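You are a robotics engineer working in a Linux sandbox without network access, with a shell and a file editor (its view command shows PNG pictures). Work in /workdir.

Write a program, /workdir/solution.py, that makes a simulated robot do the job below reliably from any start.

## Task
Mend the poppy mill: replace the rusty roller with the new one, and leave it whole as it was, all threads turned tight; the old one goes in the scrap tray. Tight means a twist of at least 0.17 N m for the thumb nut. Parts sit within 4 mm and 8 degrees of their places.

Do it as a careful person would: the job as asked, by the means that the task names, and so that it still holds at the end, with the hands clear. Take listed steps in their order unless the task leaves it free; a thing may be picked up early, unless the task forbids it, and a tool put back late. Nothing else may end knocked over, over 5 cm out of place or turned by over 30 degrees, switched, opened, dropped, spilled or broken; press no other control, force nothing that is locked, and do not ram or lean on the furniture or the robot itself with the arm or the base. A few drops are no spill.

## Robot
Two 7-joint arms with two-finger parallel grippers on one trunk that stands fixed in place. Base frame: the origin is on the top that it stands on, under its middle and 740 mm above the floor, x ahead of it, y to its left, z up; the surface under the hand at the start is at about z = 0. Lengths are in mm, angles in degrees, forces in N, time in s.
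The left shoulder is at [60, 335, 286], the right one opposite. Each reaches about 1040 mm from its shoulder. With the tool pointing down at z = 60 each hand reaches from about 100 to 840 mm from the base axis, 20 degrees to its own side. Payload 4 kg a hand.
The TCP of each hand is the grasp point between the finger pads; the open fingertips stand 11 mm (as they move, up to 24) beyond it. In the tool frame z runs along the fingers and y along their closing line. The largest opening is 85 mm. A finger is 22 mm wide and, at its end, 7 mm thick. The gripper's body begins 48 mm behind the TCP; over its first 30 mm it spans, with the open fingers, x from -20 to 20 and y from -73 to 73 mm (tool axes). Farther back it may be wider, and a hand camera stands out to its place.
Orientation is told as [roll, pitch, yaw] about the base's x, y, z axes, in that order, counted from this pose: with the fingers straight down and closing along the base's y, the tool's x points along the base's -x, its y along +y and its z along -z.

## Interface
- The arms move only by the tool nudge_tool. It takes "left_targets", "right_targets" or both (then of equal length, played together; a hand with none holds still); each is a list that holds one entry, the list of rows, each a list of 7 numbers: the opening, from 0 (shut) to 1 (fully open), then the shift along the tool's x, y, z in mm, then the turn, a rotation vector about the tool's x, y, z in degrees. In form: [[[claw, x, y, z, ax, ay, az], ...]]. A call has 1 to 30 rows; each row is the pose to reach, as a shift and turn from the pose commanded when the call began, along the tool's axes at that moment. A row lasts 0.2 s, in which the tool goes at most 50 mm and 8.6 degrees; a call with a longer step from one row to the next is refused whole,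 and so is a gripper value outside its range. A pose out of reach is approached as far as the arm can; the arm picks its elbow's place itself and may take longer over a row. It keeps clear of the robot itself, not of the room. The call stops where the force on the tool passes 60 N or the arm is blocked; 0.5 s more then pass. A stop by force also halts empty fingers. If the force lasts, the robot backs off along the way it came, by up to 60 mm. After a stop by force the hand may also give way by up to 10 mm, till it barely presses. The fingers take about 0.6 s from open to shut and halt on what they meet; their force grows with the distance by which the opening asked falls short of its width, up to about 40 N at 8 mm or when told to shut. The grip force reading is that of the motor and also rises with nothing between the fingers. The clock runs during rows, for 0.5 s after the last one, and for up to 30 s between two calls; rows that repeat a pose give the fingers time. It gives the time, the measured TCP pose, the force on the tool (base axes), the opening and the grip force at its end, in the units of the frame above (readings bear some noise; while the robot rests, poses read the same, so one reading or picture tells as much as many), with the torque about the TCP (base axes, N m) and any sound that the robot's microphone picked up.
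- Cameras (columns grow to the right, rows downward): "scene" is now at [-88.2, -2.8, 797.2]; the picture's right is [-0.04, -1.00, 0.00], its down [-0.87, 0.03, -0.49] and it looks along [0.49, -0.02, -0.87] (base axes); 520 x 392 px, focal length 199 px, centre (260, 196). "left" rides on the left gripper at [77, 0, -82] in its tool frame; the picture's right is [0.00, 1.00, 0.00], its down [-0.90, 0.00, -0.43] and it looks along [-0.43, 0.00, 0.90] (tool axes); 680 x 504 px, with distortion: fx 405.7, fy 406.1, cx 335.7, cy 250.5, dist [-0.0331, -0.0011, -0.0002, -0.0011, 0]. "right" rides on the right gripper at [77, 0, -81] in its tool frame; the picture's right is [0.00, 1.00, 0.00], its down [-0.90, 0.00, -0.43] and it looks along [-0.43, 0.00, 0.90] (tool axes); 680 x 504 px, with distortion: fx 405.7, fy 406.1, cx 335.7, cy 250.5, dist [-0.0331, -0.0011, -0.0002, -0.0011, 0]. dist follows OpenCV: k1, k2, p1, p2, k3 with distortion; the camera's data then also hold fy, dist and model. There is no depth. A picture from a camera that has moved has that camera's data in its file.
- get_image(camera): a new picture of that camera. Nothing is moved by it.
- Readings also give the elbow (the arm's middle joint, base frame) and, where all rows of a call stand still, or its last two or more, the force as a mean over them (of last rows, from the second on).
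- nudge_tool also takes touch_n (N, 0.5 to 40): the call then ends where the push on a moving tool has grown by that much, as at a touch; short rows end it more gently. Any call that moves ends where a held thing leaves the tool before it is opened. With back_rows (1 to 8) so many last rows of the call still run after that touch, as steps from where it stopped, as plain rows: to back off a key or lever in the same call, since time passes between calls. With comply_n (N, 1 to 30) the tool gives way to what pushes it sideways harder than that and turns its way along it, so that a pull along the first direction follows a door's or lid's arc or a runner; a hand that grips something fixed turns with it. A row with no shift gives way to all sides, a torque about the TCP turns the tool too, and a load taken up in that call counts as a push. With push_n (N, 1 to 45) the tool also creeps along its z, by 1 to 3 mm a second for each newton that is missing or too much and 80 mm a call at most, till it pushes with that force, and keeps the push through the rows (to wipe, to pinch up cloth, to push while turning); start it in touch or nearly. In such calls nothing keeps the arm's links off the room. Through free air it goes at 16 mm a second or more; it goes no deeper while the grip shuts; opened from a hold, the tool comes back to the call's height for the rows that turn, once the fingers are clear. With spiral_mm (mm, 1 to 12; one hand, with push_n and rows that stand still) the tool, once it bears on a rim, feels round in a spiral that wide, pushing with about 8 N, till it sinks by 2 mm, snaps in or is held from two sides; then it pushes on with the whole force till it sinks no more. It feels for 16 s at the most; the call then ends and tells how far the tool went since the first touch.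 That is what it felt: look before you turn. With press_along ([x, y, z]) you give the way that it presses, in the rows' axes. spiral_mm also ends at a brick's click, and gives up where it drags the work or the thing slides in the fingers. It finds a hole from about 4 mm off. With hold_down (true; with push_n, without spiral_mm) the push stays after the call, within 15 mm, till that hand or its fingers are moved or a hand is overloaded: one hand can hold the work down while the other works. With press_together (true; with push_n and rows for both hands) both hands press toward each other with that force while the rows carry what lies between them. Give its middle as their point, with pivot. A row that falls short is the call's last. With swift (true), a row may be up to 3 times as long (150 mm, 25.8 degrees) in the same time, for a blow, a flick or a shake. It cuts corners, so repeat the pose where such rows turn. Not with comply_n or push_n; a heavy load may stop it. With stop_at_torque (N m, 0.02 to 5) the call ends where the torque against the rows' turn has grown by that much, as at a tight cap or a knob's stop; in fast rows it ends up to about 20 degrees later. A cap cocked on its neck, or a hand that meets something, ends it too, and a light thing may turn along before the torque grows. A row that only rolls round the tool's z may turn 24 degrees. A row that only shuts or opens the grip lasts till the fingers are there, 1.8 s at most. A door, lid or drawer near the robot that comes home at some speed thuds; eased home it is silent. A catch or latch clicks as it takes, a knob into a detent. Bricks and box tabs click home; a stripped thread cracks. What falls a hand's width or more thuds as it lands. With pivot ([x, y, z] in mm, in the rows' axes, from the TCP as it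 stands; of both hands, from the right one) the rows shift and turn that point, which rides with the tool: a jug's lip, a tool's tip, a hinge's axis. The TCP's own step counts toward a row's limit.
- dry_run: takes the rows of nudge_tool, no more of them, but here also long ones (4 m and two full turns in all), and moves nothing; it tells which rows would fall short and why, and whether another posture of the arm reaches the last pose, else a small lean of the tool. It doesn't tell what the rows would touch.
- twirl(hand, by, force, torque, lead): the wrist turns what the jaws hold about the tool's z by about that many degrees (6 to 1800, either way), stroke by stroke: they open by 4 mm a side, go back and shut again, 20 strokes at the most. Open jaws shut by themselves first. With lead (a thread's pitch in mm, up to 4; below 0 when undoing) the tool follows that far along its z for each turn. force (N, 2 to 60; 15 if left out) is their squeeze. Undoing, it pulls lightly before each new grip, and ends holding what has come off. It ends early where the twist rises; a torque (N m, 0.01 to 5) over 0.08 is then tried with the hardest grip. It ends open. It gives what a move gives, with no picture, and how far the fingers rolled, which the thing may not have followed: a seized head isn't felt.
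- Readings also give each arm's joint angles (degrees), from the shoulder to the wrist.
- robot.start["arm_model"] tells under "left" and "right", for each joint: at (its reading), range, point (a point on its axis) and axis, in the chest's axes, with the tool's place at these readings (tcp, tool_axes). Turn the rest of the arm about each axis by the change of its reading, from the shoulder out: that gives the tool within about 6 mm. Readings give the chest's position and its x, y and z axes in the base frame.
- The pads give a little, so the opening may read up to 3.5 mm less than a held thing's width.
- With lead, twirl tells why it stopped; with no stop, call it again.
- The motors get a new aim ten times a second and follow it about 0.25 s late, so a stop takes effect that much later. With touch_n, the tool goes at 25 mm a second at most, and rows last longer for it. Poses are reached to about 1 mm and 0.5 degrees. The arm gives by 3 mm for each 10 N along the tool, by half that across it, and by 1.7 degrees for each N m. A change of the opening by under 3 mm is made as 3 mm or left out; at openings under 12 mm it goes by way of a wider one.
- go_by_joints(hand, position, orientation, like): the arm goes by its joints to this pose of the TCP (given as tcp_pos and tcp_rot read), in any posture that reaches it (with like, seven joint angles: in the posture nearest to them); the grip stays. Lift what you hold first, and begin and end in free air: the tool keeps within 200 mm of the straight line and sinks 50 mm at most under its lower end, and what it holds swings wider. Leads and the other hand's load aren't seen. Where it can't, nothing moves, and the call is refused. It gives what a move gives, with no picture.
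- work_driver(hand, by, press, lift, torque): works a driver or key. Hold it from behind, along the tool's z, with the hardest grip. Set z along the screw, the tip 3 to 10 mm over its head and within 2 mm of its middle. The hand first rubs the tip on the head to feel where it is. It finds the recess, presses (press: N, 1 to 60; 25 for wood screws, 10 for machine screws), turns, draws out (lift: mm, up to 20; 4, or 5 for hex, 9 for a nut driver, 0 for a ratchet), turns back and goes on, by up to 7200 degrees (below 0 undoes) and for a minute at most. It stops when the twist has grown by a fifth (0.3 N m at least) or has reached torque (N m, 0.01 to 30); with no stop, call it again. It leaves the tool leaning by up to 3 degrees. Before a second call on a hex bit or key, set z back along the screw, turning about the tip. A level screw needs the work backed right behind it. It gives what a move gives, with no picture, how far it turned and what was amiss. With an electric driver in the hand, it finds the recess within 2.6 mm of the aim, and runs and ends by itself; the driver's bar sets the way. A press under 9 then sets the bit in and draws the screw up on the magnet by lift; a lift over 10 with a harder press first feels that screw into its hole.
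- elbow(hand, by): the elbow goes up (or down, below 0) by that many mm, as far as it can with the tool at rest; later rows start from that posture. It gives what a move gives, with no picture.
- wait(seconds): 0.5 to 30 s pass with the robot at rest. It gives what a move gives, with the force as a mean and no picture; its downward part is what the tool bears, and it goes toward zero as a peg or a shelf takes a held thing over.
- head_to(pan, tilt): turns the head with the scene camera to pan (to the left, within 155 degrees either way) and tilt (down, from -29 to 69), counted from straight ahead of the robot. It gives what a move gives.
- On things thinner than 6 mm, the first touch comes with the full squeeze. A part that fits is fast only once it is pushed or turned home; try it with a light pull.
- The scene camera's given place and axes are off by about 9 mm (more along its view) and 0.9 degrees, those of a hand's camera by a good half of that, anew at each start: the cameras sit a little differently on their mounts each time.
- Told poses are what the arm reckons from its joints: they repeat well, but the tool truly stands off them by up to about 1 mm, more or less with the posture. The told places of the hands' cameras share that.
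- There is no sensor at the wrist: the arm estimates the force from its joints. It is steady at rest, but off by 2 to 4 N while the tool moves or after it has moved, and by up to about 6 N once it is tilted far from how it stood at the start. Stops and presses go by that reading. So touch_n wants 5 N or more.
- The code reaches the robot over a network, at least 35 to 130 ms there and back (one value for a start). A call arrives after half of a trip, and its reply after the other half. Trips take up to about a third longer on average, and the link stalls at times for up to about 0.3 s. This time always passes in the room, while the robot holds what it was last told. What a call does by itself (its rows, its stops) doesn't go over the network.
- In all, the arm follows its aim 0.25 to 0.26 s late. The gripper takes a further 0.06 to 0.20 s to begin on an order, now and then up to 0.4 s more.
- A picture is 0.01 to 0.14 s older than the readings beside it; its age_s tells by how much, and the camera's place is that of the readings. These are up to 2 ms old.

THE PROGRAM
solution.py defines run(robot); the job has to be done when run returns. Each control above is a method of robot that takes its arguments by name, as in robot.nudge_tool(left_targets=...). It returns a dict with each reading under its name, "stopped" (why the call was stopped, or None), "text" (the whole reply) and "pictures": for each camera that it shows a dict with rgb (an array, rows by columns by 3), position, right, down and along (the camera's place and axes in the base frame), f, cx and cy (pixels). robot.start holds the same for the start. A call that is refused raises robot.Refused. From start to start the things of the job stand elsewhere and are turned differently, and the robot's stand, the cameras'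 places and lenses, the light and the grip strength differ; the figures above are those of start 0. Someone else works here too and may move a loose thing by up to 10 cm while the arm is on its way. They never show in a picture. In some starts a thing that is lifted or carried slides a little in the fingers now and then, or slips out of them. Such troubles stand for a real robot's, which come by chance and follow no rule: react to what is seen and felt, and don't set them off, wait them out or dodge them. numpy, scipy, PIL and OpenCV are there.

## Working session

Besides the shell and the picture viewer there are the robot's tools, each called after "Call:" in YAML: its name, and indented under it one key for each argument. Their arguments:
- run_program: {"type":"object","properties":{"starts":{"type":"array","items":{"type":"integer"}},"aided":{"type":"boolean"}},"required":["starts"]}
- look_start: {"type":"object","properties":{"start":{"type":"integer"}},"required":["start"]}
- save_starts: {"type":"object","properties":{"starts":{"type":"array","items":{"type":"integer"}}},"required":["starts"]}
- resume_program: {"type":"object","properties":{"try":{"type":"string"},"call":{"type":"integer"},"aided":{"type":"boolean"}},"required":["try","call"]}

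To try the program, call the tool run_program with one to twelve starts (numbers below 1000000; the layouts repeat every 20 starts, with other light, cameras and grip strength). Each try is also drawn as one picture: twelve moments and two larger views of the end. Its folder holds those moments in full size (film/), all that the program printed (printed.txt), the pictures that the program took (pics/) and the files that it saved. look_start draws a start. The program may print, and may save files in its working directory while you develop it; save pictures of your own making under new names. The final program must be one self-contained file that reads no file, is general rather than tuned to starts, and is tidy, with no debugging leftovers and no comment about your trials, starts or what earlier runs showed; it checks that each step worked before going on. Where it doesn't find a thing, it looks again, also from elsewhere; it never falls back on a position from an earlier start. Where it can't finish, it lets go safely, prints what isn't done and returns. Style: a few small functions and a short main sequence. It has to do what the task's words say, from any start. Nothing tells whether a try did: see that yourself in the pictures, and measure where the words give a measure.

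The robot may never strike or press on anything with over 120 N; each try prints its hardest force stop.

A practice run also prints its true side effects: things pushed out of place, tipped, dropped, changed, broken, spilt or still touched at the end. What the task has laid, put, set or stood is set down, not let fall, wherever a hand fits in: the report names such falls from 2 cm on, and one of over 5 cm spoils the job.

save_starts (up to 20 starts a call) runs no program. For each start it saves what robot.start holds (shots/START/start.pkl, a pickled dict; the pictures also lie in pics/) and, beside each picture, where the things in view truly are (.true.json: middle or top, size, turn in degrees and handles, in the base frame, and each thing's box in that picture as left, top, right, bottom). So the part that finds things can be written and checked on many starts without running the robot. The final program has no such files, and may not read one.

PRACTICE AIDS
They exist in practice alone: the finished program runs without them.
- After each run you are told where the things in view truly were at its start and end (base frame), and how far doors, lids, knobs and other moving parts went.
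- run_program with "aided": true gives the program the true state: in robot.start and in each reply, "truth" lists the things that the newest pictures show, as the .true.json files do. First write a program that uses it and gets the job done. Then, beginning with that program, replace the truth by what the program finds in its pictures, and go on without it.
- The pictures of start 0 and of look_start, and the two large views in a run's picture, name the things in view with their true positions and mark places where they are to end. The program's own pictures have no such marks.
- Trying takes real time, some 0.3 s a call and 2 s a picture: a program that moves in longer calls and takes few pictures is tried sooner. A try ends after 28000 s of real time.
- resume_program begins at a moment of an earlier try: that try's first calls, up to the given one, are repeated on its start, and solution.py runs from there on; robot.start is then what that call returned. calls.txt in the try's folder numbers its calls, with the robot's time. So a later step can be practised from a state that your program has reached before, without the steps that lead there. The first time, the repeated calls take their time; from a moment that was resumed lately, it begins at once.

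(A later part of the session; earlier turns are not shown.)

View /workdir/pics/all_scene.png

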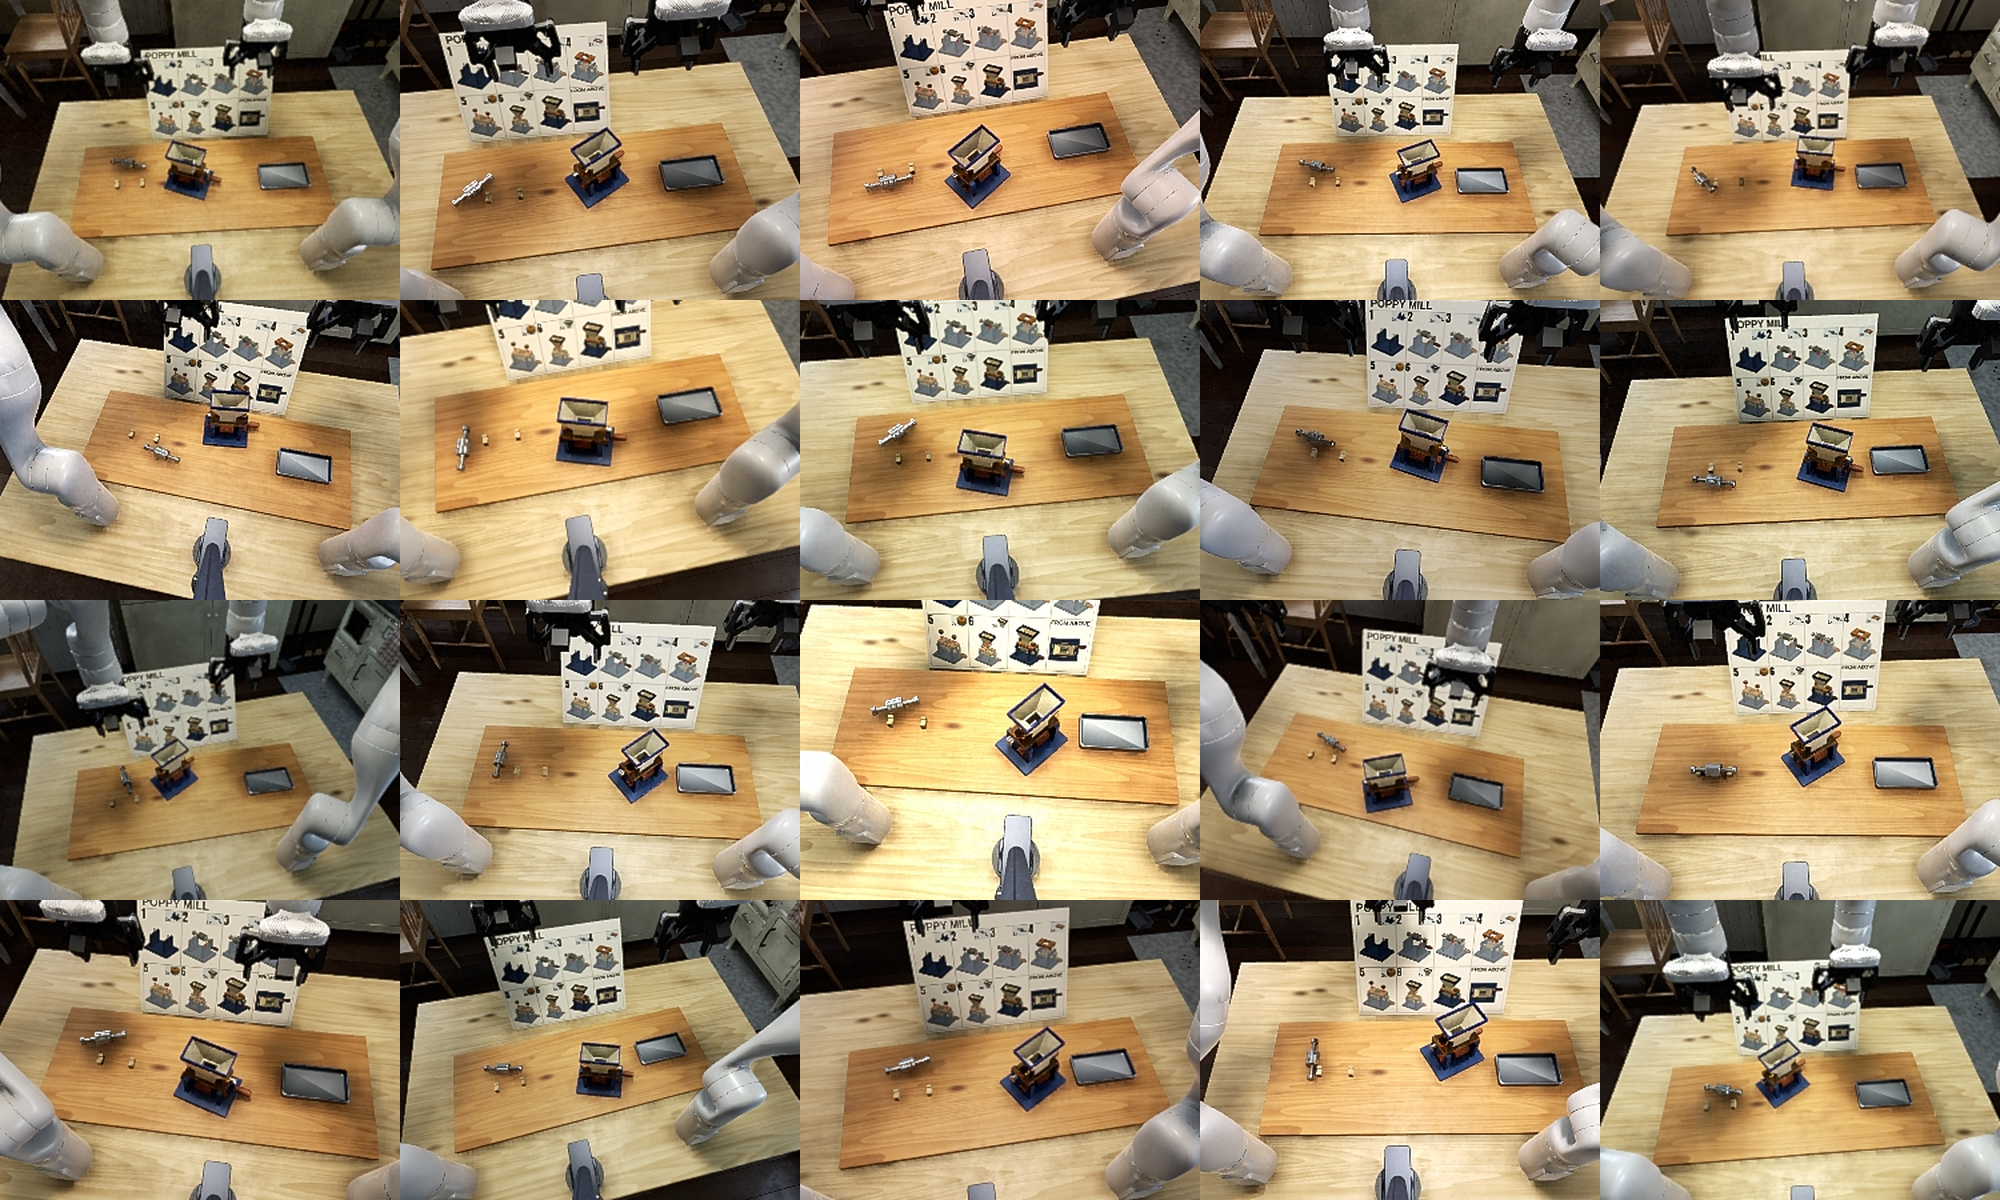

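```bash
cd /workdir; mkdir -p dev; cat > dev/base.py <<'E'
import numpy as np, cv2, pickle, time
from scipy.spatial.transform import Rotation as Rot
DOWN = np.diag([-1.0, 1.0, -1.0])
def rot(yaw=0, pitch=0, roll=0):
    return Rot.from_euler('xyz', [roll, pitch, yaw], degrees=True).as_matrix() @ DOWN
class Arm:
    def __init__(s, robot, hand):
        s.robot, s.hand = robot, hand
        s.note(robot.start); s.claw = min(1, s.opening/85)
        if robot.start[hand+'_gripper_force']>5: s.claw=0
    def note(s, r):
        h = s.hand; s.last = r
        s.p = np.array(r[h+'_tcp_pos'], float)
        a = r[h+'_tcp_rot']; s.R = rot(a[2], a[1], a[0]); s.rpy=a
        s.opening = r[h+'_opening']; s.force = np.array(r[h+'_wrist_force']); s.torque=np.array(r[h+'_ft_torque'])
        s.joints=r[h+'_joint angles']; s.gf=r[h+'_gripper_force']
        return r
    def show(s, tag=''):
        extra=[l for l in s.last['text'].split('\n') if not l.startswith(('left_','right_','chest','head','time_s','truth'))]
        print(tag, s.hand, 't',s.last['time_s'], s.p, s.rpy, 'open', s.opening, 'gf', s.gf, 'F', s.force, 'T', s.torque, 'J', s.joints, extra)
    def rows(s, rows, **kw):
        return s.note(s.robot.nudge_tool(**{s.hand+'_targets': [[list(map(float, r)) for r in rows]]}, **kw))
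    def move(s, p, R=None, claw=None, step=45, **kw):
        R = s.R if R is None else R
        if claw is not None: s.claw = claw
        while True:
            d = s.R.T @ (np.array(p, float) - s.p)
            w = Rot.from_matrix(s.R.T @ R).as_rotvec(degrees=True)
            n = int(max(1, np.ceil(np.linalg.norm(d)/step), np.ceil(np.linalg.norm(w)/8)))
            r = s.rows([[s.claw, *(d*k/n), *(w*k/n)] for k in range(1, min(n, 30)+1)], **kw)
            if n <= 30 or r['stopped']: return r
    def grip(s, claw):
        s.claw = claw
        return s.rows([[claw,0,0,0,0,0,0]])
    def look(s):
        r = s.robot.get_image(camera=s.hand); s.note(r)
        return r['pictures'][s.hand]
    def aim(s, target, R, dist):
        cam = np.array([77,0,-82.]); along=np.array([-0.43,0,0.903])
        return s.move(np.array(target) - R@(cam+along*dist), R)
def truth(r, name):
    t = r['truth']
    t = t['things'] if isinstance(t, dict) else t
    return [x for x in t if x['name']==name and 'centre' in x]
E
cat > dev/e1.py <<'E'
def run(robot):
    L, R = Arm(robot,'left'), Arm(robot,'right')
    print(robot.start['truth'])
    print([m for m in dir(robot)])
    c = np.array([306,30,100.])
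    R.move([350,-400,350]); R.show()
    L.aim([570,40,150], rot(0,-25), 260); L.show(); L.look()
    L.aim([570,-140,150], rot(0,-25), 260); L.show(); L.look()
    L.move([330,30,300], rot(-21)); L.show(); L.look()
    L.aim(c, rot(-21,-20), 260); L.show(); L.look()
    L.aim(c, rot(-21,-40), 240); L.show(); L.look()
    L.move([330,130,300], rot(-60)); L.show(); L.look()
    L.aim(c, rot(-66,-35), 250); L.show(); L.look()
    L.aim(c, rot(-111,-35), 260); L.show(); L.look()
    L.aim(c, rot(-111,-55), 260); L.show(); L.look()
    print(L.last['text'])
E
cat > mk.sh <<'E'
#!/bin/bash
cat /workdir/dev/base.py /workdir/dev/$1.py > /workdir/solution.py
E
chmod +x mk.sh; ./mk.sh e1
```

```text
(no output)
```

Call:
run_program:
  starts: [0]
  aided: true

```text
start 0: the program crashed; ended at 5 s after 3 calls; force stops 0; side effects: none; picture: runs/003_start0/film.png
truly, at the start (base frame, mm): poppy mill stand middle [306.0, 30.0, 66.0], turned -111.0 degrees; crank roller middle [315.0, 3.0, 64.0], turned -111.0 degrees; roller middle [374.0, 234.0, 31.0], turned -101.0 degrees; bearing bridge middle [306.0, 30.0, 94.0], turned -111.0 degrees; poppy hopper middle [306.0, 30.0, 141.0], turned -111.0 degrees; thumb nut middle [321.0, 69.0, 114.0], turned -111.0 degrees; rusty roller middle [290.0, 36.0, 76.0], turned -111.0 degrees; scrap tray top [303.0, -277.0, 18.0], turned -90.0 degrees; poppy mill leaflet middle [585.0, -50.0, 133.0], turned -90.0 degrees; scrap tray middle [303.0, -277.0, 25.0], turned -90.0 degrees; poppy mill board middle [301.0, -12.0, 17.0], turned -90.0 degrees
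truly, at the end (base frame, mm): poppy mill stand middle [306.0, 30.0, 66.0], turned -111.0 degrees; crank roller middle [315.0, 3.0, 64.0], turned -111.0 degrees; roller middle [374.0, 234.0, 31.0], turned -101.0 degrees; bearing bridge middle [306.0, 30.0, 94.0], turned -111.0 degrees; poppy hopper middle [306.0, 30.0, 141.0], turned -111.0 degrees; rusty roller middle [290.0, 36.0, 76.0], turned -111.0 degrees; scrap tray top [303.0, -277.0, 18.0], turned -90.0 degrees; poppy mill leaflet middle [585.0, -50.0, 133.0], turned -90.0 degrees; poppy mill board middle [301.0, -12.0, 17.0], turned -90.0 degrees; scrap tray middle [303.0, -277.0, 25.0], turned -90.0 degrees
, 141.0], 'size': [104.0, 58.0, 87.0], 'yaw': -111.0, 'tilt': 0, 'foot_top_z': [97.0, 184.0]}, {'name': 'thumb nut', 'centre': [321.0, 69.0, 114.0], 'size': [25.0, 25.0, 17.0], 'yaw': -111.0, 'tilt': 0, 'foot_top_z': [106.0, 123.0]}, {'name': 'rusty roller', 'centre': [290.0, 36.0, 76.0], 'size': [118.0, 34.0, 34.0], 'yaw': -111.0, 'tilt': 0, 'foot_top_z': [59.0, 93.0]}, {'name': 'scrap tray', 'top': [303.0, -277.0, 18.0], 'size': [148.0, 78.0], 'yaw': -90.0}, {'name': 'poppy mill leaflet', 'centre': [585.0, -50.0, 133.0], 'size': [420.0, 193.0, 265.0], 'yaw': -90.0, 'tilt': 0, 'foot_top_z': [0.0, 265.0]}, {'name': 'scrap tray', 'centre': [303.0, -277.0, 25.0], 'size': [160.0, 90.0, 22.0], 'yaw': -90.0, 'tilt': 0, 'foot_top_z': [14.0, 36.0]}, {'name': 'poppy mill board', 'centre': [301.0, -12.0, 17.0], 'size': [820.0, 330.0, 34.0], 'yaw': -90.0, 'tilt': 0, 'foot_top_z': [0.0, 34.0]}]
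['Refused', '__class__', '__delattr__', '__dict__', '__dir__', '__doc__', '__eq__', '__firstlineno__', '__format__', '__ge__', '__getattr__', '__getattribute__', '__getstate__', '__gt__', '__hash__', '__init__', '__init_subclass__', '__le__', '__lt__', '__module__', '__ne__', '__new__', '__reduce__', '__reduce_ex__', '__repr__', '__setattr__', '__sizeof__', '__static_attributes__', '__str__', '__subclasshook__', '__weakref__', '_answer', '_n', 'start']
 right t 3.5 [ 349.6 -400.5  349.4] [0.3, -0.1, 0.0] open 85.2 gf 0.0 F [ 0.4 -0.9  1. ] T [ 0.09  0.15 -0.05] J [-93.2, 17.8, -99.0, 98.8, 17.4, 84.2, 172.1] ["right joints allow a turn about the tool's z of: [360.0, -50.0]"]
 left t 4.8 [473.3  39.5 272.9] [0.1, -24.8, 0.1] open 85.2 gf 0.0 F [-0.8  0.9  1.7] T [-0.07  0.16 -0.05] J [21.9, 20.0, -32.0, 97.6, 37.3, 54.6, 109.7] ["left joints allow a turn about the tool's z of: [80.0, -360.0]"]
Traceback (most recent call last):
  File "solution.py", line 51, in run
    L.aim([570,40,150], rot(0,-25), 260); L.show(); L.look()
                                                    ~~~~~~^^
  File "solution.py", line 36, in look
    r = s.robot.get_image(camera=s.hand); s.note(r)
                                          ~~~~~~^^^
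  File "solution.py", line 13, in note
    s.p = np.array(r[h+'_tcp_pos'], float)
                   ~^^^^^^^^^^^^^^
KeyError: 'left_tcp_pos'
```

```bash
cd /workdir; sed -i 's/r = s.robot.get_image(camera=s.hand); s.note(r)/r = s.robot.get_image(camera=s.hand); s.img=r/' dev/base.py; echo "    print(L.img['text'], L.img.keys())" >> dev/e1.py; sed -i "s/    print(robot.start\['truth'\])//; s/    print(\[m for m in dir(robot)\])//" dev/e1.py; ./mk.sh e1
```

```text
(no output)
```

Call:
run_program:
  starts: [0]
  aided: true

```text
start 0: the program ran to its end; ended at 22 s after 19 calls; force stops 0; side effects: none; picture: runs/004_start0/film.png
truly, at the start (base frame, mm): poppy mill stand middle [306.0, 30.0, 66.0], turned -111.0 degrees; crank roller middle [315.0, 3.0, 64.0], turned -111.0 degrees; roller middle [374.0, 234.0, 31.0], turned -101.0 degrees; bearing bridge middle [306.0, 30.0, 94.0], turned -111.0 degrees; poppy hopper middle [306.0, 30.0, 141.0], turned -111.0 degrees; thumb nut middle [321.0, 69.0, 114.0], turned -111.0 degrees; rusty roller middle [290.0, 36.0, 76.0], turned -111.0 degrees; scrap tray top [303.0, -277.0, 18.0], turned -90.0 degrees; poppy mill leaflet middle [585.0, -50.0, 133.0], turned -90.0 degrees; scrap tray middle [303.0, -277.0, 25.0], turned -90.0 degrees; poppy mill board middle [301.0, -12.0, 17.0], turned -90.0 degrees
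truly, at the end (base frame, mm): poppy mill stand middle [306.0, 30.0, 66.0], turned -111.0 degrees; crank roller middle [315.0, 3.0, 64.0], turned -111.0 degrees; roller middle [374.0, 234.0, 31.0], turned -101.0 degrees; bearing bridge middle [306.0, 30.0, 94.0], turned -111.0 degrees; poppy hopper middle [306.0, 30.0, 141.0], turned -111.0 degrees; thumb nut middle [321.0, 69.0, 114.0], turned -111.0 degrees; rusty roller middle [290.0, 36.0, 76.0], turned -111.0 degrees; scrap tray top [303.0, -277.0, 18.0], turned -90.0 degrees; poppy mill board middle [301.0, -12.0, 17.0], turned -90.0 degrees; poppy mill leaflet middle [585.0, -50.0, 133.0], turned -90.0 degrees; scrap tray middle [303.0, -277.0, 25.0], turned -90.0 degrees
43 0.09 0.33] J [49.3, 16.0, -61.2, 144.2, 71.8, 58.2, 33.9] ["left joints allow a turn about the tool's z of: [150.0, -210.0]"]
 left t 17.4 [330.4 129.9 300.3] [-0.2, -0.1, -60.1] open 85.2 gf 0.0 F [-0.7 -0.3 -0.2] T [ 0.04 -0.06 -0.02] J [146.6, -24.2, 87.5, 104.2, 24.6, 78.0, 175.3] ["left joints allow a turn about the tool's z of: [40.0, -360.0]"]
 left t 19.0 [271.5 128.2 213.9] [-0.2, -30.3, -65.0] open 85.2 gf 0.1 F [ 0.5 -0.4  0.5] T [0.1  0.25 0.07] J [120.2, -40.1, 57.2, 144.8, 54.9, 38.0, 145.5] ['left hand out of reach, approached as far as the arm can: row 5 (row 5: joint 4 at its end (1 is at the shoulder); short by 17.0 mm and 5.0 degrees)', "left joints allow a turn about the tool's z of: [70.0, -360.0]"]
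 left t 21.4 [339.4 137.1 206.4] [-0.6, -34.4, -106.3] open 85.2 gf 0.1 F [ 1.5  1.6 -0.8] T [-0.26  0.25 -0.03] J [164.4, -104.6, 25.0, 121.2, 64.5, 117.5, 175.3] ['left hand out of reach, approached as far as the arm can: row 6 (row 6: joint 6, 7 at its end (1 is at the shoulder); short by 9.0 mm and 5.0 degrees)', "left joints allow a turn about the tool's z of: [0.0, -360.0]"]
 left t 22.2 [339.2 137.5 205.2] [-0.4, -34.8, -106.4] open 85.2 gf 0.0 F [ 0.7  0.7 -0.8] T [-0.22  0.19  0.15] J [164.3, -105.0, 24.9, 121.5, 64.6, 117.3, 175.5] ['left hand out of reach, approached as far as the arm can: row 1 (row 1: joint 6, 7 at its end (1 is at the shoulder); short by 19.0 mm and 7.0 degrees)', "left joints allow a turn about the tool's z of: [0.0, -360.0]"]
time_s: 22.2
left_tcp_pos: [339.2, 137.5, 205.2]
left_tcp_rot: [-0.4, -34.8, -106.4]
left_wrist_force: [0.7, 0.7, -0.8]
left_ft_torque: [-0.22, 0.19, 0.15]
left_opening: 85.2
left_gripper_force: 0.0
left_joint angles: [164.3, -105.0, 24.9, 121.5, 64.6, 117.3, 175.5]
left_elbow: [453.1, 435.1, 179.0]
left hand out of reach, approached as far as the arm can: row 1 (row 1: joint 6, 7 at its end (1 is at the shoulder); short by 19.0 mm and 7.0 degrees)
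right_tcp_pos: [349.6, -399.9, 349.7]
right_tcp_rot: [0.2, 0.0, 0.0]
right_wrist_force: [0.3, -0.6, 1.3]
right_ft_torque: [0.02, 0.09, -0.12]
right_opening: 85.2
right_gripper_force: 0.1
right_joint angles: [-93.0, 17.7, -98.9, 98.8, 17.4, 84.3, 171.9]
right_elbow: [40.9, -450.9, 689.1]
left joints allow a turn about the tool's z of: [0.0, -360.0]
chest position: [-0.1, 0.1, 285.7]
chest axes: [[1.0, 0.0, 0.0], [0.0, 1.0, 0.0], [0.0, 0.0, 1.0]]
head pan, tilt: [-2.2, 60.9]
taken dict_keys(['stopped', 'text', 'taken', 'truth', 'pictures'])
```

```bash
cd /workdir; cat runs/004_start0/printed.txt | head -12; ls runs/004_start0 runs/004_start0/*/; cat > mont.py <<'E'
import sys
from PIL import Image
# mont.py out cols scale files...
out,cols,sc=sys.argv[1],int(sys.argv[2]),float(sys.argv[3]); fs=sys.argv[4:]
ims=[Image.open(f).convert('RGB') for f in fs]
w,h=int(ims[0].width*sc),int(ims[0].height*sc)
W=Image.new('RGB',(cols*w,-(-len(ims)//cols)*h))
for i,im in enumerate(ims): W.paste(im.resize((w,h),Image.LANCZOS),((i%cols)*w,(i//cols)*h))
W.save(out)
E
python3 mont.py pics/m.png 3 1 runs/004_start0/pics/0{0[1-9],1?}_left.png
```

```text
 right t 3.5 [ 349.6 -400.2  349.6] [0.3, -0.1, 0.0] open 85.2 gf 0.0 F [ 0.5 -0.8  1.2] T [ 0.03  0.14 -0.09] J [-93.2, 17.8, -99.0, 98.8, 17.4, 84.2, 172.0] ["right joints allow a turn about the tool's z of: [360.0, -50.0]"]
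 left t 4.8 [473.6  39.9 272.9] [0.1, -24.6, 0.1] open 85.2 gf 0.0 F [-0.9  0.3  1.6] T [0.01 0.13 0.01] J [21.8, 20.1, -32.0, 97.4, 37.0, 54.7, 110.1] ["left joints allow a turn about the tool's z of: [80.0, -360.0]"]
 left t 6.2 [ 473.3 -140.7  274.2] [0.1, -25.1, 0.1] open 85.2 gf 0.0 F [-1.3 -0.4  0.4] T [ 0.03 -0.02  0.08] J [44.0, 38.6, -29.5, 67.5, 43.5, 71.8, 101.6] ["left joints allow a turn about the tool's z of: [80.0, -340.0]"]
 left t 7.8 [330.7  32.2 299.6] [-0.2, -0.8, -21.2] open 85.2 gf 0.0 F [-0.4  0.8  0.2] T [-0.03 -0.13  0.11] J [12.2, 19.3, -48.4, 91.6, 15.1, 75.1, 138.4] ["left joints allow a turn about the tool's z of: [80.0, -330.0]"]
 left t 9.1 [226.7  60.9 232.3] [0.1, -19.6, -21.4] open 85.2 gf 0.1 F [0.4 1.1 0.8] T [-0.1   0.12  0.21] J [11.3, -1.1, -59.3, 126.0, 20.4, 43.5, 117.1] ["left joints allow a turn about the tool's z of: [60.0, -360.0]"]
 left t 11.3 [206.   67.9 186.1] [0.1, -39.9, -20.7] open 85.2 gf 0.0 F [-0.4 -1.9  1.1] T [0.43 0.09 0.33] J [49.3, 16.0, -61.2, 144.2, 71.8, 58.2, 33.9] ["left joints allow a turn about the tool's z of: [150.0, -210.0]"]
 left t 17.4 [330.4 129.9 300.3] [-0.2, -0.1, -60.1] open 85.2 gf 0.0 F [-0.7 -0.3 -0.2] T [ 0.04 -0.06 -0.02] J [146.6, -24.2, 87.5, 104.2, 24.6, 78.0, 175.3] ["left joints allow a turn about the tool's z of: [40.0, -360.0]"]
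 left t 19.0 [271.5 128.2 213.9] [-0.2, -30.3, -65.0] open 85.2 gf 0.1 F [ 0.5 -0.4  0.5] T [0.1  0.25 0.07] J [120.2, -40.1, 57.2, 144.8, 54.9, 38.0, 145.5] ['left hand out of reach, approached as far as the arm can: row 5 (row 5: joint 4 at its end (1 is at the shoulder); short by 17.0 mm and 5.0 degrees)', "left joints allow a turn about the tool's z of: [70.0, -360.0]"]
 left t 21.4 [339.4 137.1 206.4] [-0.6, -34.4, -106.3] open 85.2 gf 0.1 F [ 1.5  1.6 -0.8] T [-0.26  0.25 -0.03] J [164.4, -104.6, 25.0, 121.2, 64.5, 117.5, 175.3] ['left hand out of reach, approached as far as the arm can: row 6 (row 6: joint 6, 7 at its end (1 is at the shoulder); short by 9.0 mm and 5.0 degrees)', "left joints allow a turn about the tool's z of: [0.0, -360.0]"]
 left t 22.2 [339.2 137.5 205.2] [-0.4, -34.8, -106.4] open 85.2 gf 0.0 F [ 0.7  0.7 -0.8] T [-0.22  0.19  0.15] J [164.3, -105.0, 24.9, 121.5, 64.6, 117.3, 175.5] ['left hand out of reach, approached as far as the arm can: row 1 (row 1: joint 6, 7 at its end (1 is at the shoulder); short by 19.0 mm and 7.0 degrees)', "left joints allow a turn about the tool's z of: [0.0, -360.0]"]
time_s: 22.2
left_tcp_pos: [339.2, 137.5, 205.2]
runs/004_start0:
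calls.txt
film
film.png
pics
printed.txt
solution.py

runs/004_start0/film/:
00_0s.png
01_0s.png
02_6s.png
03_6s.png
04_6s.png
05_11s.png
06_11s.png
07_17s.png
08_17s.png
09_17s.png
10_22s.png
11_22s.png

runs/004_start0/pics/:
000_left.json
000_left.png
000_right.json
000_right.png
000_scene.json
000_scene.png
003_left.json
003_left.png
006_left.json
006_left.png
008_left.json
008_left.png
010_left.json
010_left.png
013_left.json
013_left.png
016_left.json
016_left.png
018_left.json
018_left.png
020_left.json
020_left.png
022_left.json
022_left.png
```

```bash
cd /workdir; python3 -c "
from PIL import Image
a=Image.open('runs/004_start0/pics/003_left.png').rotate(180).resize((1020,756),Image.LANCZOS);b=Image.open('runs/004_start0/pics/006_left.png').rotate(180).resize((1020,756),Image.LANCZOS)
W=Image.new('RGB',(2040,756));W.paste(a,(0,0));W.paste(b,(1020,0));W.save('pics/leaf.png')"; python3 mont.py pics/m.png 3 1 runs/004_start0/pics/0{08,10,13,16,18,20}_left.png
```

```text
(no output)
```

View /workdir/pics/leaf.png

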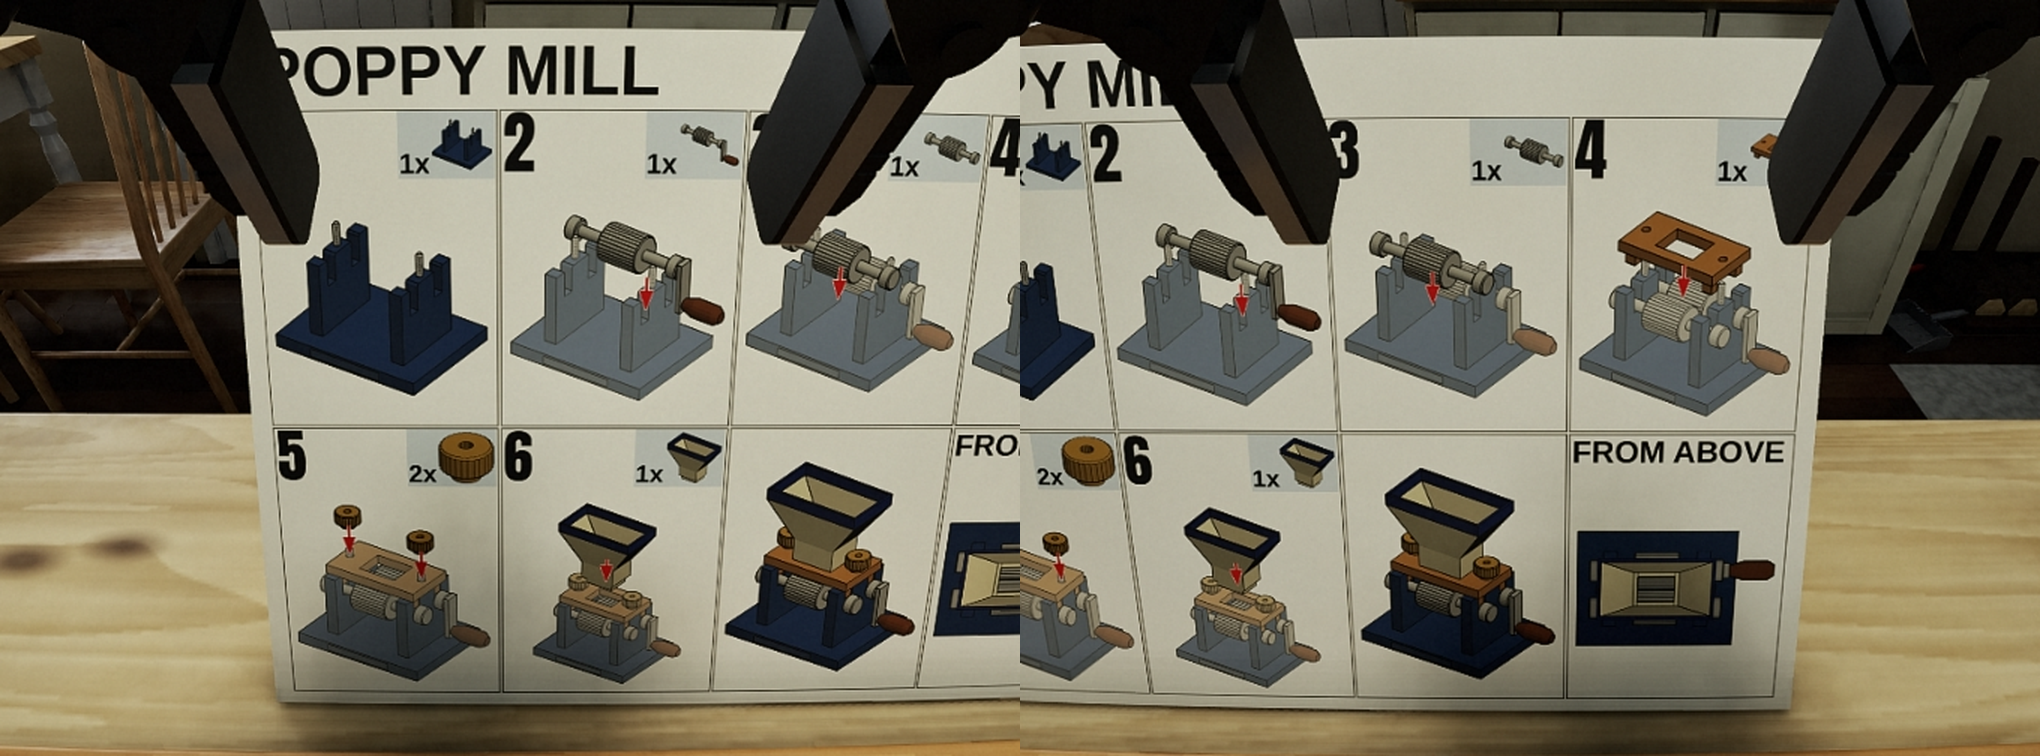

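View /workdir/pics/m.png

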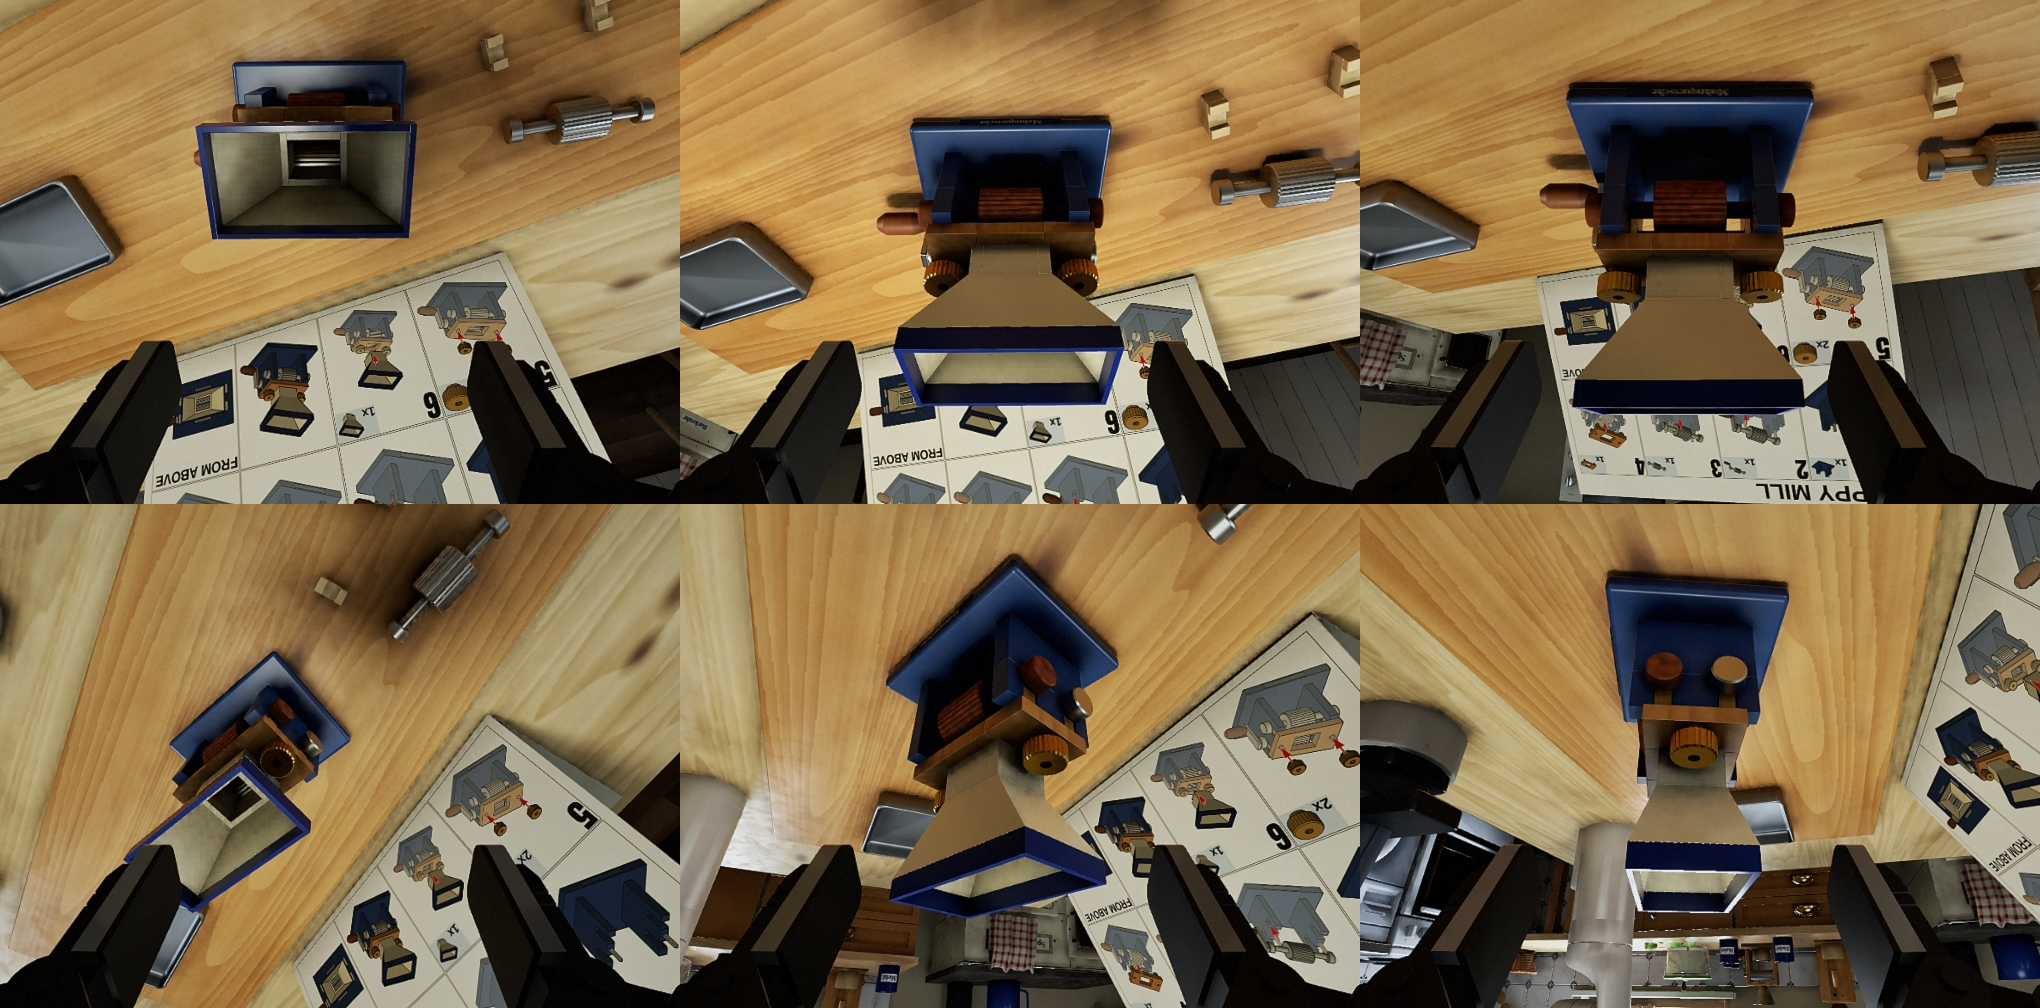

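```bash
cd /workdir; cat > dev/e2.py <<'E'
def run(robot):
    L, R = Arm(robot,'left'), Arm(robot,'right')
    th=-111; c = np.array([306,30,0.]); u=np.array([np.cos(np.radians(th)),np.sin(np.radians(th)),0]); v=np.array([-u[1],u[0],0]); Z=np.array([0,0,1.])
    L.move([350,400,350], rot(0)); L.show()
    Rm=rot(th+180)
    R.move(c+Z*290,Rm); R.move(c+Z*290,Rm); R.show(); R.look()
    R.move(c+Z*220,Rm); R.show(); R.look()
    R.move(c+Z*180,Rm); R.show(); R.look()
    R.grip(0); R.show('grip'); R.look()
    R.move(c+Z*195,Rm,step=5); R.show('lift')
    R.move(c+Z*240,Rm); R.show('lift'); R.look()
    P=np.array([410,-330,0.])
    R.move(P+Z*240,rot(90)); R.move(P+Z*105,rot(90)); R.show()
    R.move(P+Z*90,rot(90),touch_n=5,step=2); R.show('touch')
    R.grip(1); R.show()
    R.move(P+Z*240,rot(90)); R.look(); print(truth(R.img,'poppy hopper'))
    R.move(c+Z*240,Rm); R.look()
    R.move(c+Z*200-u*60,Rm); R.look()
    R.move(c+Z*200+v*60,rot(th+90)); R.show(); R.look()
    n=c+u*41
    R.move(n+Z*170,Rm,claw=0.45); R.move(n+Z*133,Rm); R.show(); R.look()
    R.note(robot.twirl(hand='right',by=-1800,force=30,torque=0.6,lead=-1.5)); R.show('twirl'); R.look(); print(truth(R.img,'thumb nut'))
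E
./mk.sh e2
```

```text
(no output)
```

Call:
run_program:
  starts: [0]
  aided: true

```text
start 0: the program ran to its end; ended at 116 s after 38 calls; force stops 0; side effects: none; picture: runs/005_start0/film.png
truly, at the start (base frame, mm): poppy mill stand middle [306.0, 30.0, 66.0], turned -111.0 degrees; crank roller middle [315.0, 3.0, 64.0], turned -111.0 degrees; roller middle [374.0, 234.0, 31.0], turned -101.0 degrees; bearing bridge middle [306.0, 30.0, 94.0], turned -111.0 degrees; poppy hopper middle [306.0, 30.0, 141.0], turned -111.0 degrees; thumb nut middle [321.0, 69.0, 114.0], turned -111.0 degrees; rusty roller middle [290.0, 36.0, 76.0], turned -111.0 degrees; scrap tray top [303.0, -277.0, 18.0], turned -90.0 degrees; poppy mill leaflet middle [585.0, -50.0, 133.0], turned -90.0 degrees; scrap tray middle [303.0, -277.0, 25.0], turned -90.0 degrees; poppy mill board middle [301.0, -12.0, 17.0], turned -90.0 degrees
truly, at the end (base frame, mm): poppy mill stand middle [306.0, 30.0, 66.0], turned -111.0 degrees; crank roller middle [315.0, 3.0, 64.0], turned -111.0 degrees; roller middle [371.0, 235.0, 31.0], turned -101.0 degrees; bearing bridge middle [306.0, 30.0, 94.0], turned -111.0 degrees; poppy hopper middle [395.0, -306.0, 58.0], turned -94.0 degrees; thumb nut middle [321.0, 69.0, 114.0], turned -111.0 degrees; thumb nut middle [292.0, -8.0, 117.0], turned -81.0 degrees; rusty roller middle [289.0, 37.0, 76.0], turned -111.0 degrees; scrap tray top [303.0, -277.0, 18.0], turned -90.0 degrees; poppy mill board middle [301.0, -12.0, 17.0], turned -90.0 degrees; poppy mill leaflet middle [585.0, -50.0, 133.0], turned -90.0 degrees; scrap tray middle [303.0, -277.0, 25.0], turned -90.0 degrees
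] [0.1, 0.0, 69.1] open 57.5 gf 39.8 F [-1.1 -0.8 -2.1] T [ 0.06 -0.05  0.  ] J [19.4, 35.6, -57.2, 96.8, 32.4, 65.8, 163.5] ["right joints allow a turn about the tool's z of: [360.0, -40.0]"]
lift right t 12.2 [306.2  29.9 239.6] [0.1, 0.0, 69.1] open 57.5 gf 39.0 F [ 0.3 -1.4 -0.7] T [ 0.14  0.22 -0.23] J [18.0, 32.9, -59.7, 92.2, 29.4, 72.2, 166.2] ["right joints allow a turn about the tool's z of: [360.0, -40.0]"]
 right t 15.3 [ 393.3 -282.3  216.8] [-0.3, 0.0, 86.5] open 57.5 gf 39.3 F [ 0.1 -0.6 -0.4] T [ 0.04  0.11 -0.11] J [-31.6, 78.2, -126.4, 112.3, 62.9, 117.4, 175.2] ['right hand out of reach, approached as far as the arm can: row 1 (row 1: joint 6, 7 at its end (1 is at the shoulder); short by 13.0 mm and 1.0 degrees)', "right joints allow a turn about the tool's z of: [360.0, 0.0]"]
touch right t 31.1 [ 392.8 -305.2  134.7] [-1.6, 0.5, 86.8] open 57.5 gf 39.5 F [ 0.3 -0.9  1.1] T [-0.04  0.11  0.04] J [-34.6, 88.9, -122.2, 121.9, 72.3, 116.9, 175.4] ['right hand out of reach, approached as far as the arm can: row 4 (row 4: joint 6, 7 at its end (1 is at the shoulder); short by 4.0 mm and 1.0 degrees)', "right joints allow a turn about the tool's z of: [360.0, 0.0]"]
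 right t 32.4 [ 392.9 -305.1  134.7] [-1.6, 0.5, 86.8] open 84.8 gf 0.0 F [ 0.2 -0.9  2. ] T [-0.05  0.09  0.02] J [-34.6, 88.9, -122.2, 121.9, 72.3, 116.9, 175.4] ["right joints allow a turn about the tool's z of: [360.0, 0.0]"]
[{'name': 'poppy hopper', 'centre': [395.0, -306.0, 58.0], 'size': [104.0, 58.0, 87.0], 'yaw': -94.0, 'tilt': 0, 'foot_top_z': [14.0, 101.0]}]
 right t 41.9 [362.    8.1 199.4] [-0.3, -0.4, -21.0] open 84.8 gf 0.0 F [ 0.1 -1.3  0.8] T [0.08 0.1  0.  ] J [7.0, 52.6, -82.2, 92.8, 52.8, 82.6, 64.6] ["right joints allow a turn about the tool's z of: [340.0, -120.0]"]
 right t 45.8 [291.6  -8.  132.3] [0.0, 0.2, 69.0] open 38.5 gf 0.0 F [ 1.  -0.6  0.6] T [ 0.01  0.27 -0.12] J [9.0, 68.1, -95.4, 109.1, 67.5, 87.8, 130.4] ["right joints allow a turn about the tool's z of: [360.0, -50.0]"]
twirl right t 115.7 [291.6  -9.  135.6] [-0.5, -0.5, 98.8] open 37.5 gf 0.0 F [ 0.2 -1.   1.2] T [0.14 0.08 0.03] J [8.0, 54.8, -82.4, 109.9, 58.6, 72.3, 168.2] ['fingers rolled: -750.0', 'strokes: 5']
[{'name': 'thumb nut', 'centre': [321.0, 69.0, 114.0], 'size': [25.0, 25.0, 17.0], 'yaw': -111.0, 'tilt': 0, 'foot_top_z': [106.0, 123.0]}, {'name': 'thumb nut', 'centre': [292.0, -8.0, 117.0], 'size': [25.0, 25.0, 17.0], 'yaw': -81.0, 'tilt': 0, 'foot_top_z': [108.0, 125.0]}]
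```

```bash
cd /workdir; head -6 runs/005_start0/printed.txt; ls runs/005_start0/pics/*png; python3 mont.py pics/m.png 3 1 $(ls runs/005_start0/pics/*right.png | tail -n +2 | sed -n '1p;2p;4p;6p;7p;8p;9p;10p;11p')
```

```text
 left t 3.7 [350.2 400.3 350. ] [-0.2, -0.1, 0.0] open 85.2 gf 0.1 F [ 0.1  1.2 -2.5] T [-0.03  0.04  0.07] J [-93.4, 17.5, -98.9, 98.8, 17.2, 84.1, 172.3] ["left joints allow a turn about the tool's z of: [50.0, -360.0]"]
 right t 6.8 [306.7  29.8 290.1] [0.0, -0.3, 69.1] open 85.2 gf 0.1 F [ 1.  -0.3  0.7] T [ 0.15  0.24 -0.09] J [17.2, 29.8, -61.2, 86.1, 26.3, 79.3, 169.2] ["right joints allow a turn about the tool's z of: [360.0, -40.0]"]
 right t 7.8 [305.   30.3 219.8] [0.1, 0.1, 68.6] open 85.2 gf 0.0 F [ 0.6 -0.2  1.1] T [ 0.04  0.24 -0.03] J [18.9, 33.9, -58.2, 94.3, 30.3, 69.3, 164.7] ["right joints allow a turn about the tool's z of: [360.0, -40.0]"]
 right t 8.6 [306.1  29.9 179.7] [0.1, 0.1, 69.1] open 85.2 gf 0.0 F [ 0.  -1.1  0.9] T [0.03 0.17 0.06] J [20.1, 36.8, -56.1, 98.2, 33.6, 63.7, 162.6] ["right joints allow a turn about the tool's z of: [360.0, -40.0]"]
grip right t 10.3 [306.3  29.9 180.1] [0.1, 0.0, 69.1] open 57.5 gf 39.7 F [-0.1 -1.   1. ] T [0.09 0.12 0.04] J [20.0, 36.7, -56.2, 98.2, 33.6, 63.6, 162.6] ["right joints allow a turn about the tool's z of: [360.0, -40.0]"]
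lift right t 11.5 [306.1  30.1 195.6] [0.1, 0.0, 69.1] open 57.5 gf 39.8 F [-1.1 -0.8 -2.1] T [ 0.06 -0.05  0.  ] J [19.4, 35.6, -57.2, 96.8, 32.4, 65.8, 163.5] ["right joints allow a turn about the tool's z of: [360.0, -40.0]"]
runs/005_start0/pics/000_left.png
runs/005_start0/pics/000_right.png
runs/005_start0/pics/000_scene.png
runs/005_start0/pics/005_right.png
runs/005_start0/pics/007_right.png
runs/005_start0/pics/009_right.png
runs/005_start0/pics/011_right.png
runs/005_start0/pics/015_right.png
runs/005_start0/pics/032_right.png
runs/005_start0/pics/035_right.png
runs/005_start0/pics/037_right.png
runs/005_start0/pics/040_right.png
runs/005_start0/pics/043_right.png
runs/005_start0/pics/046_right.png
```

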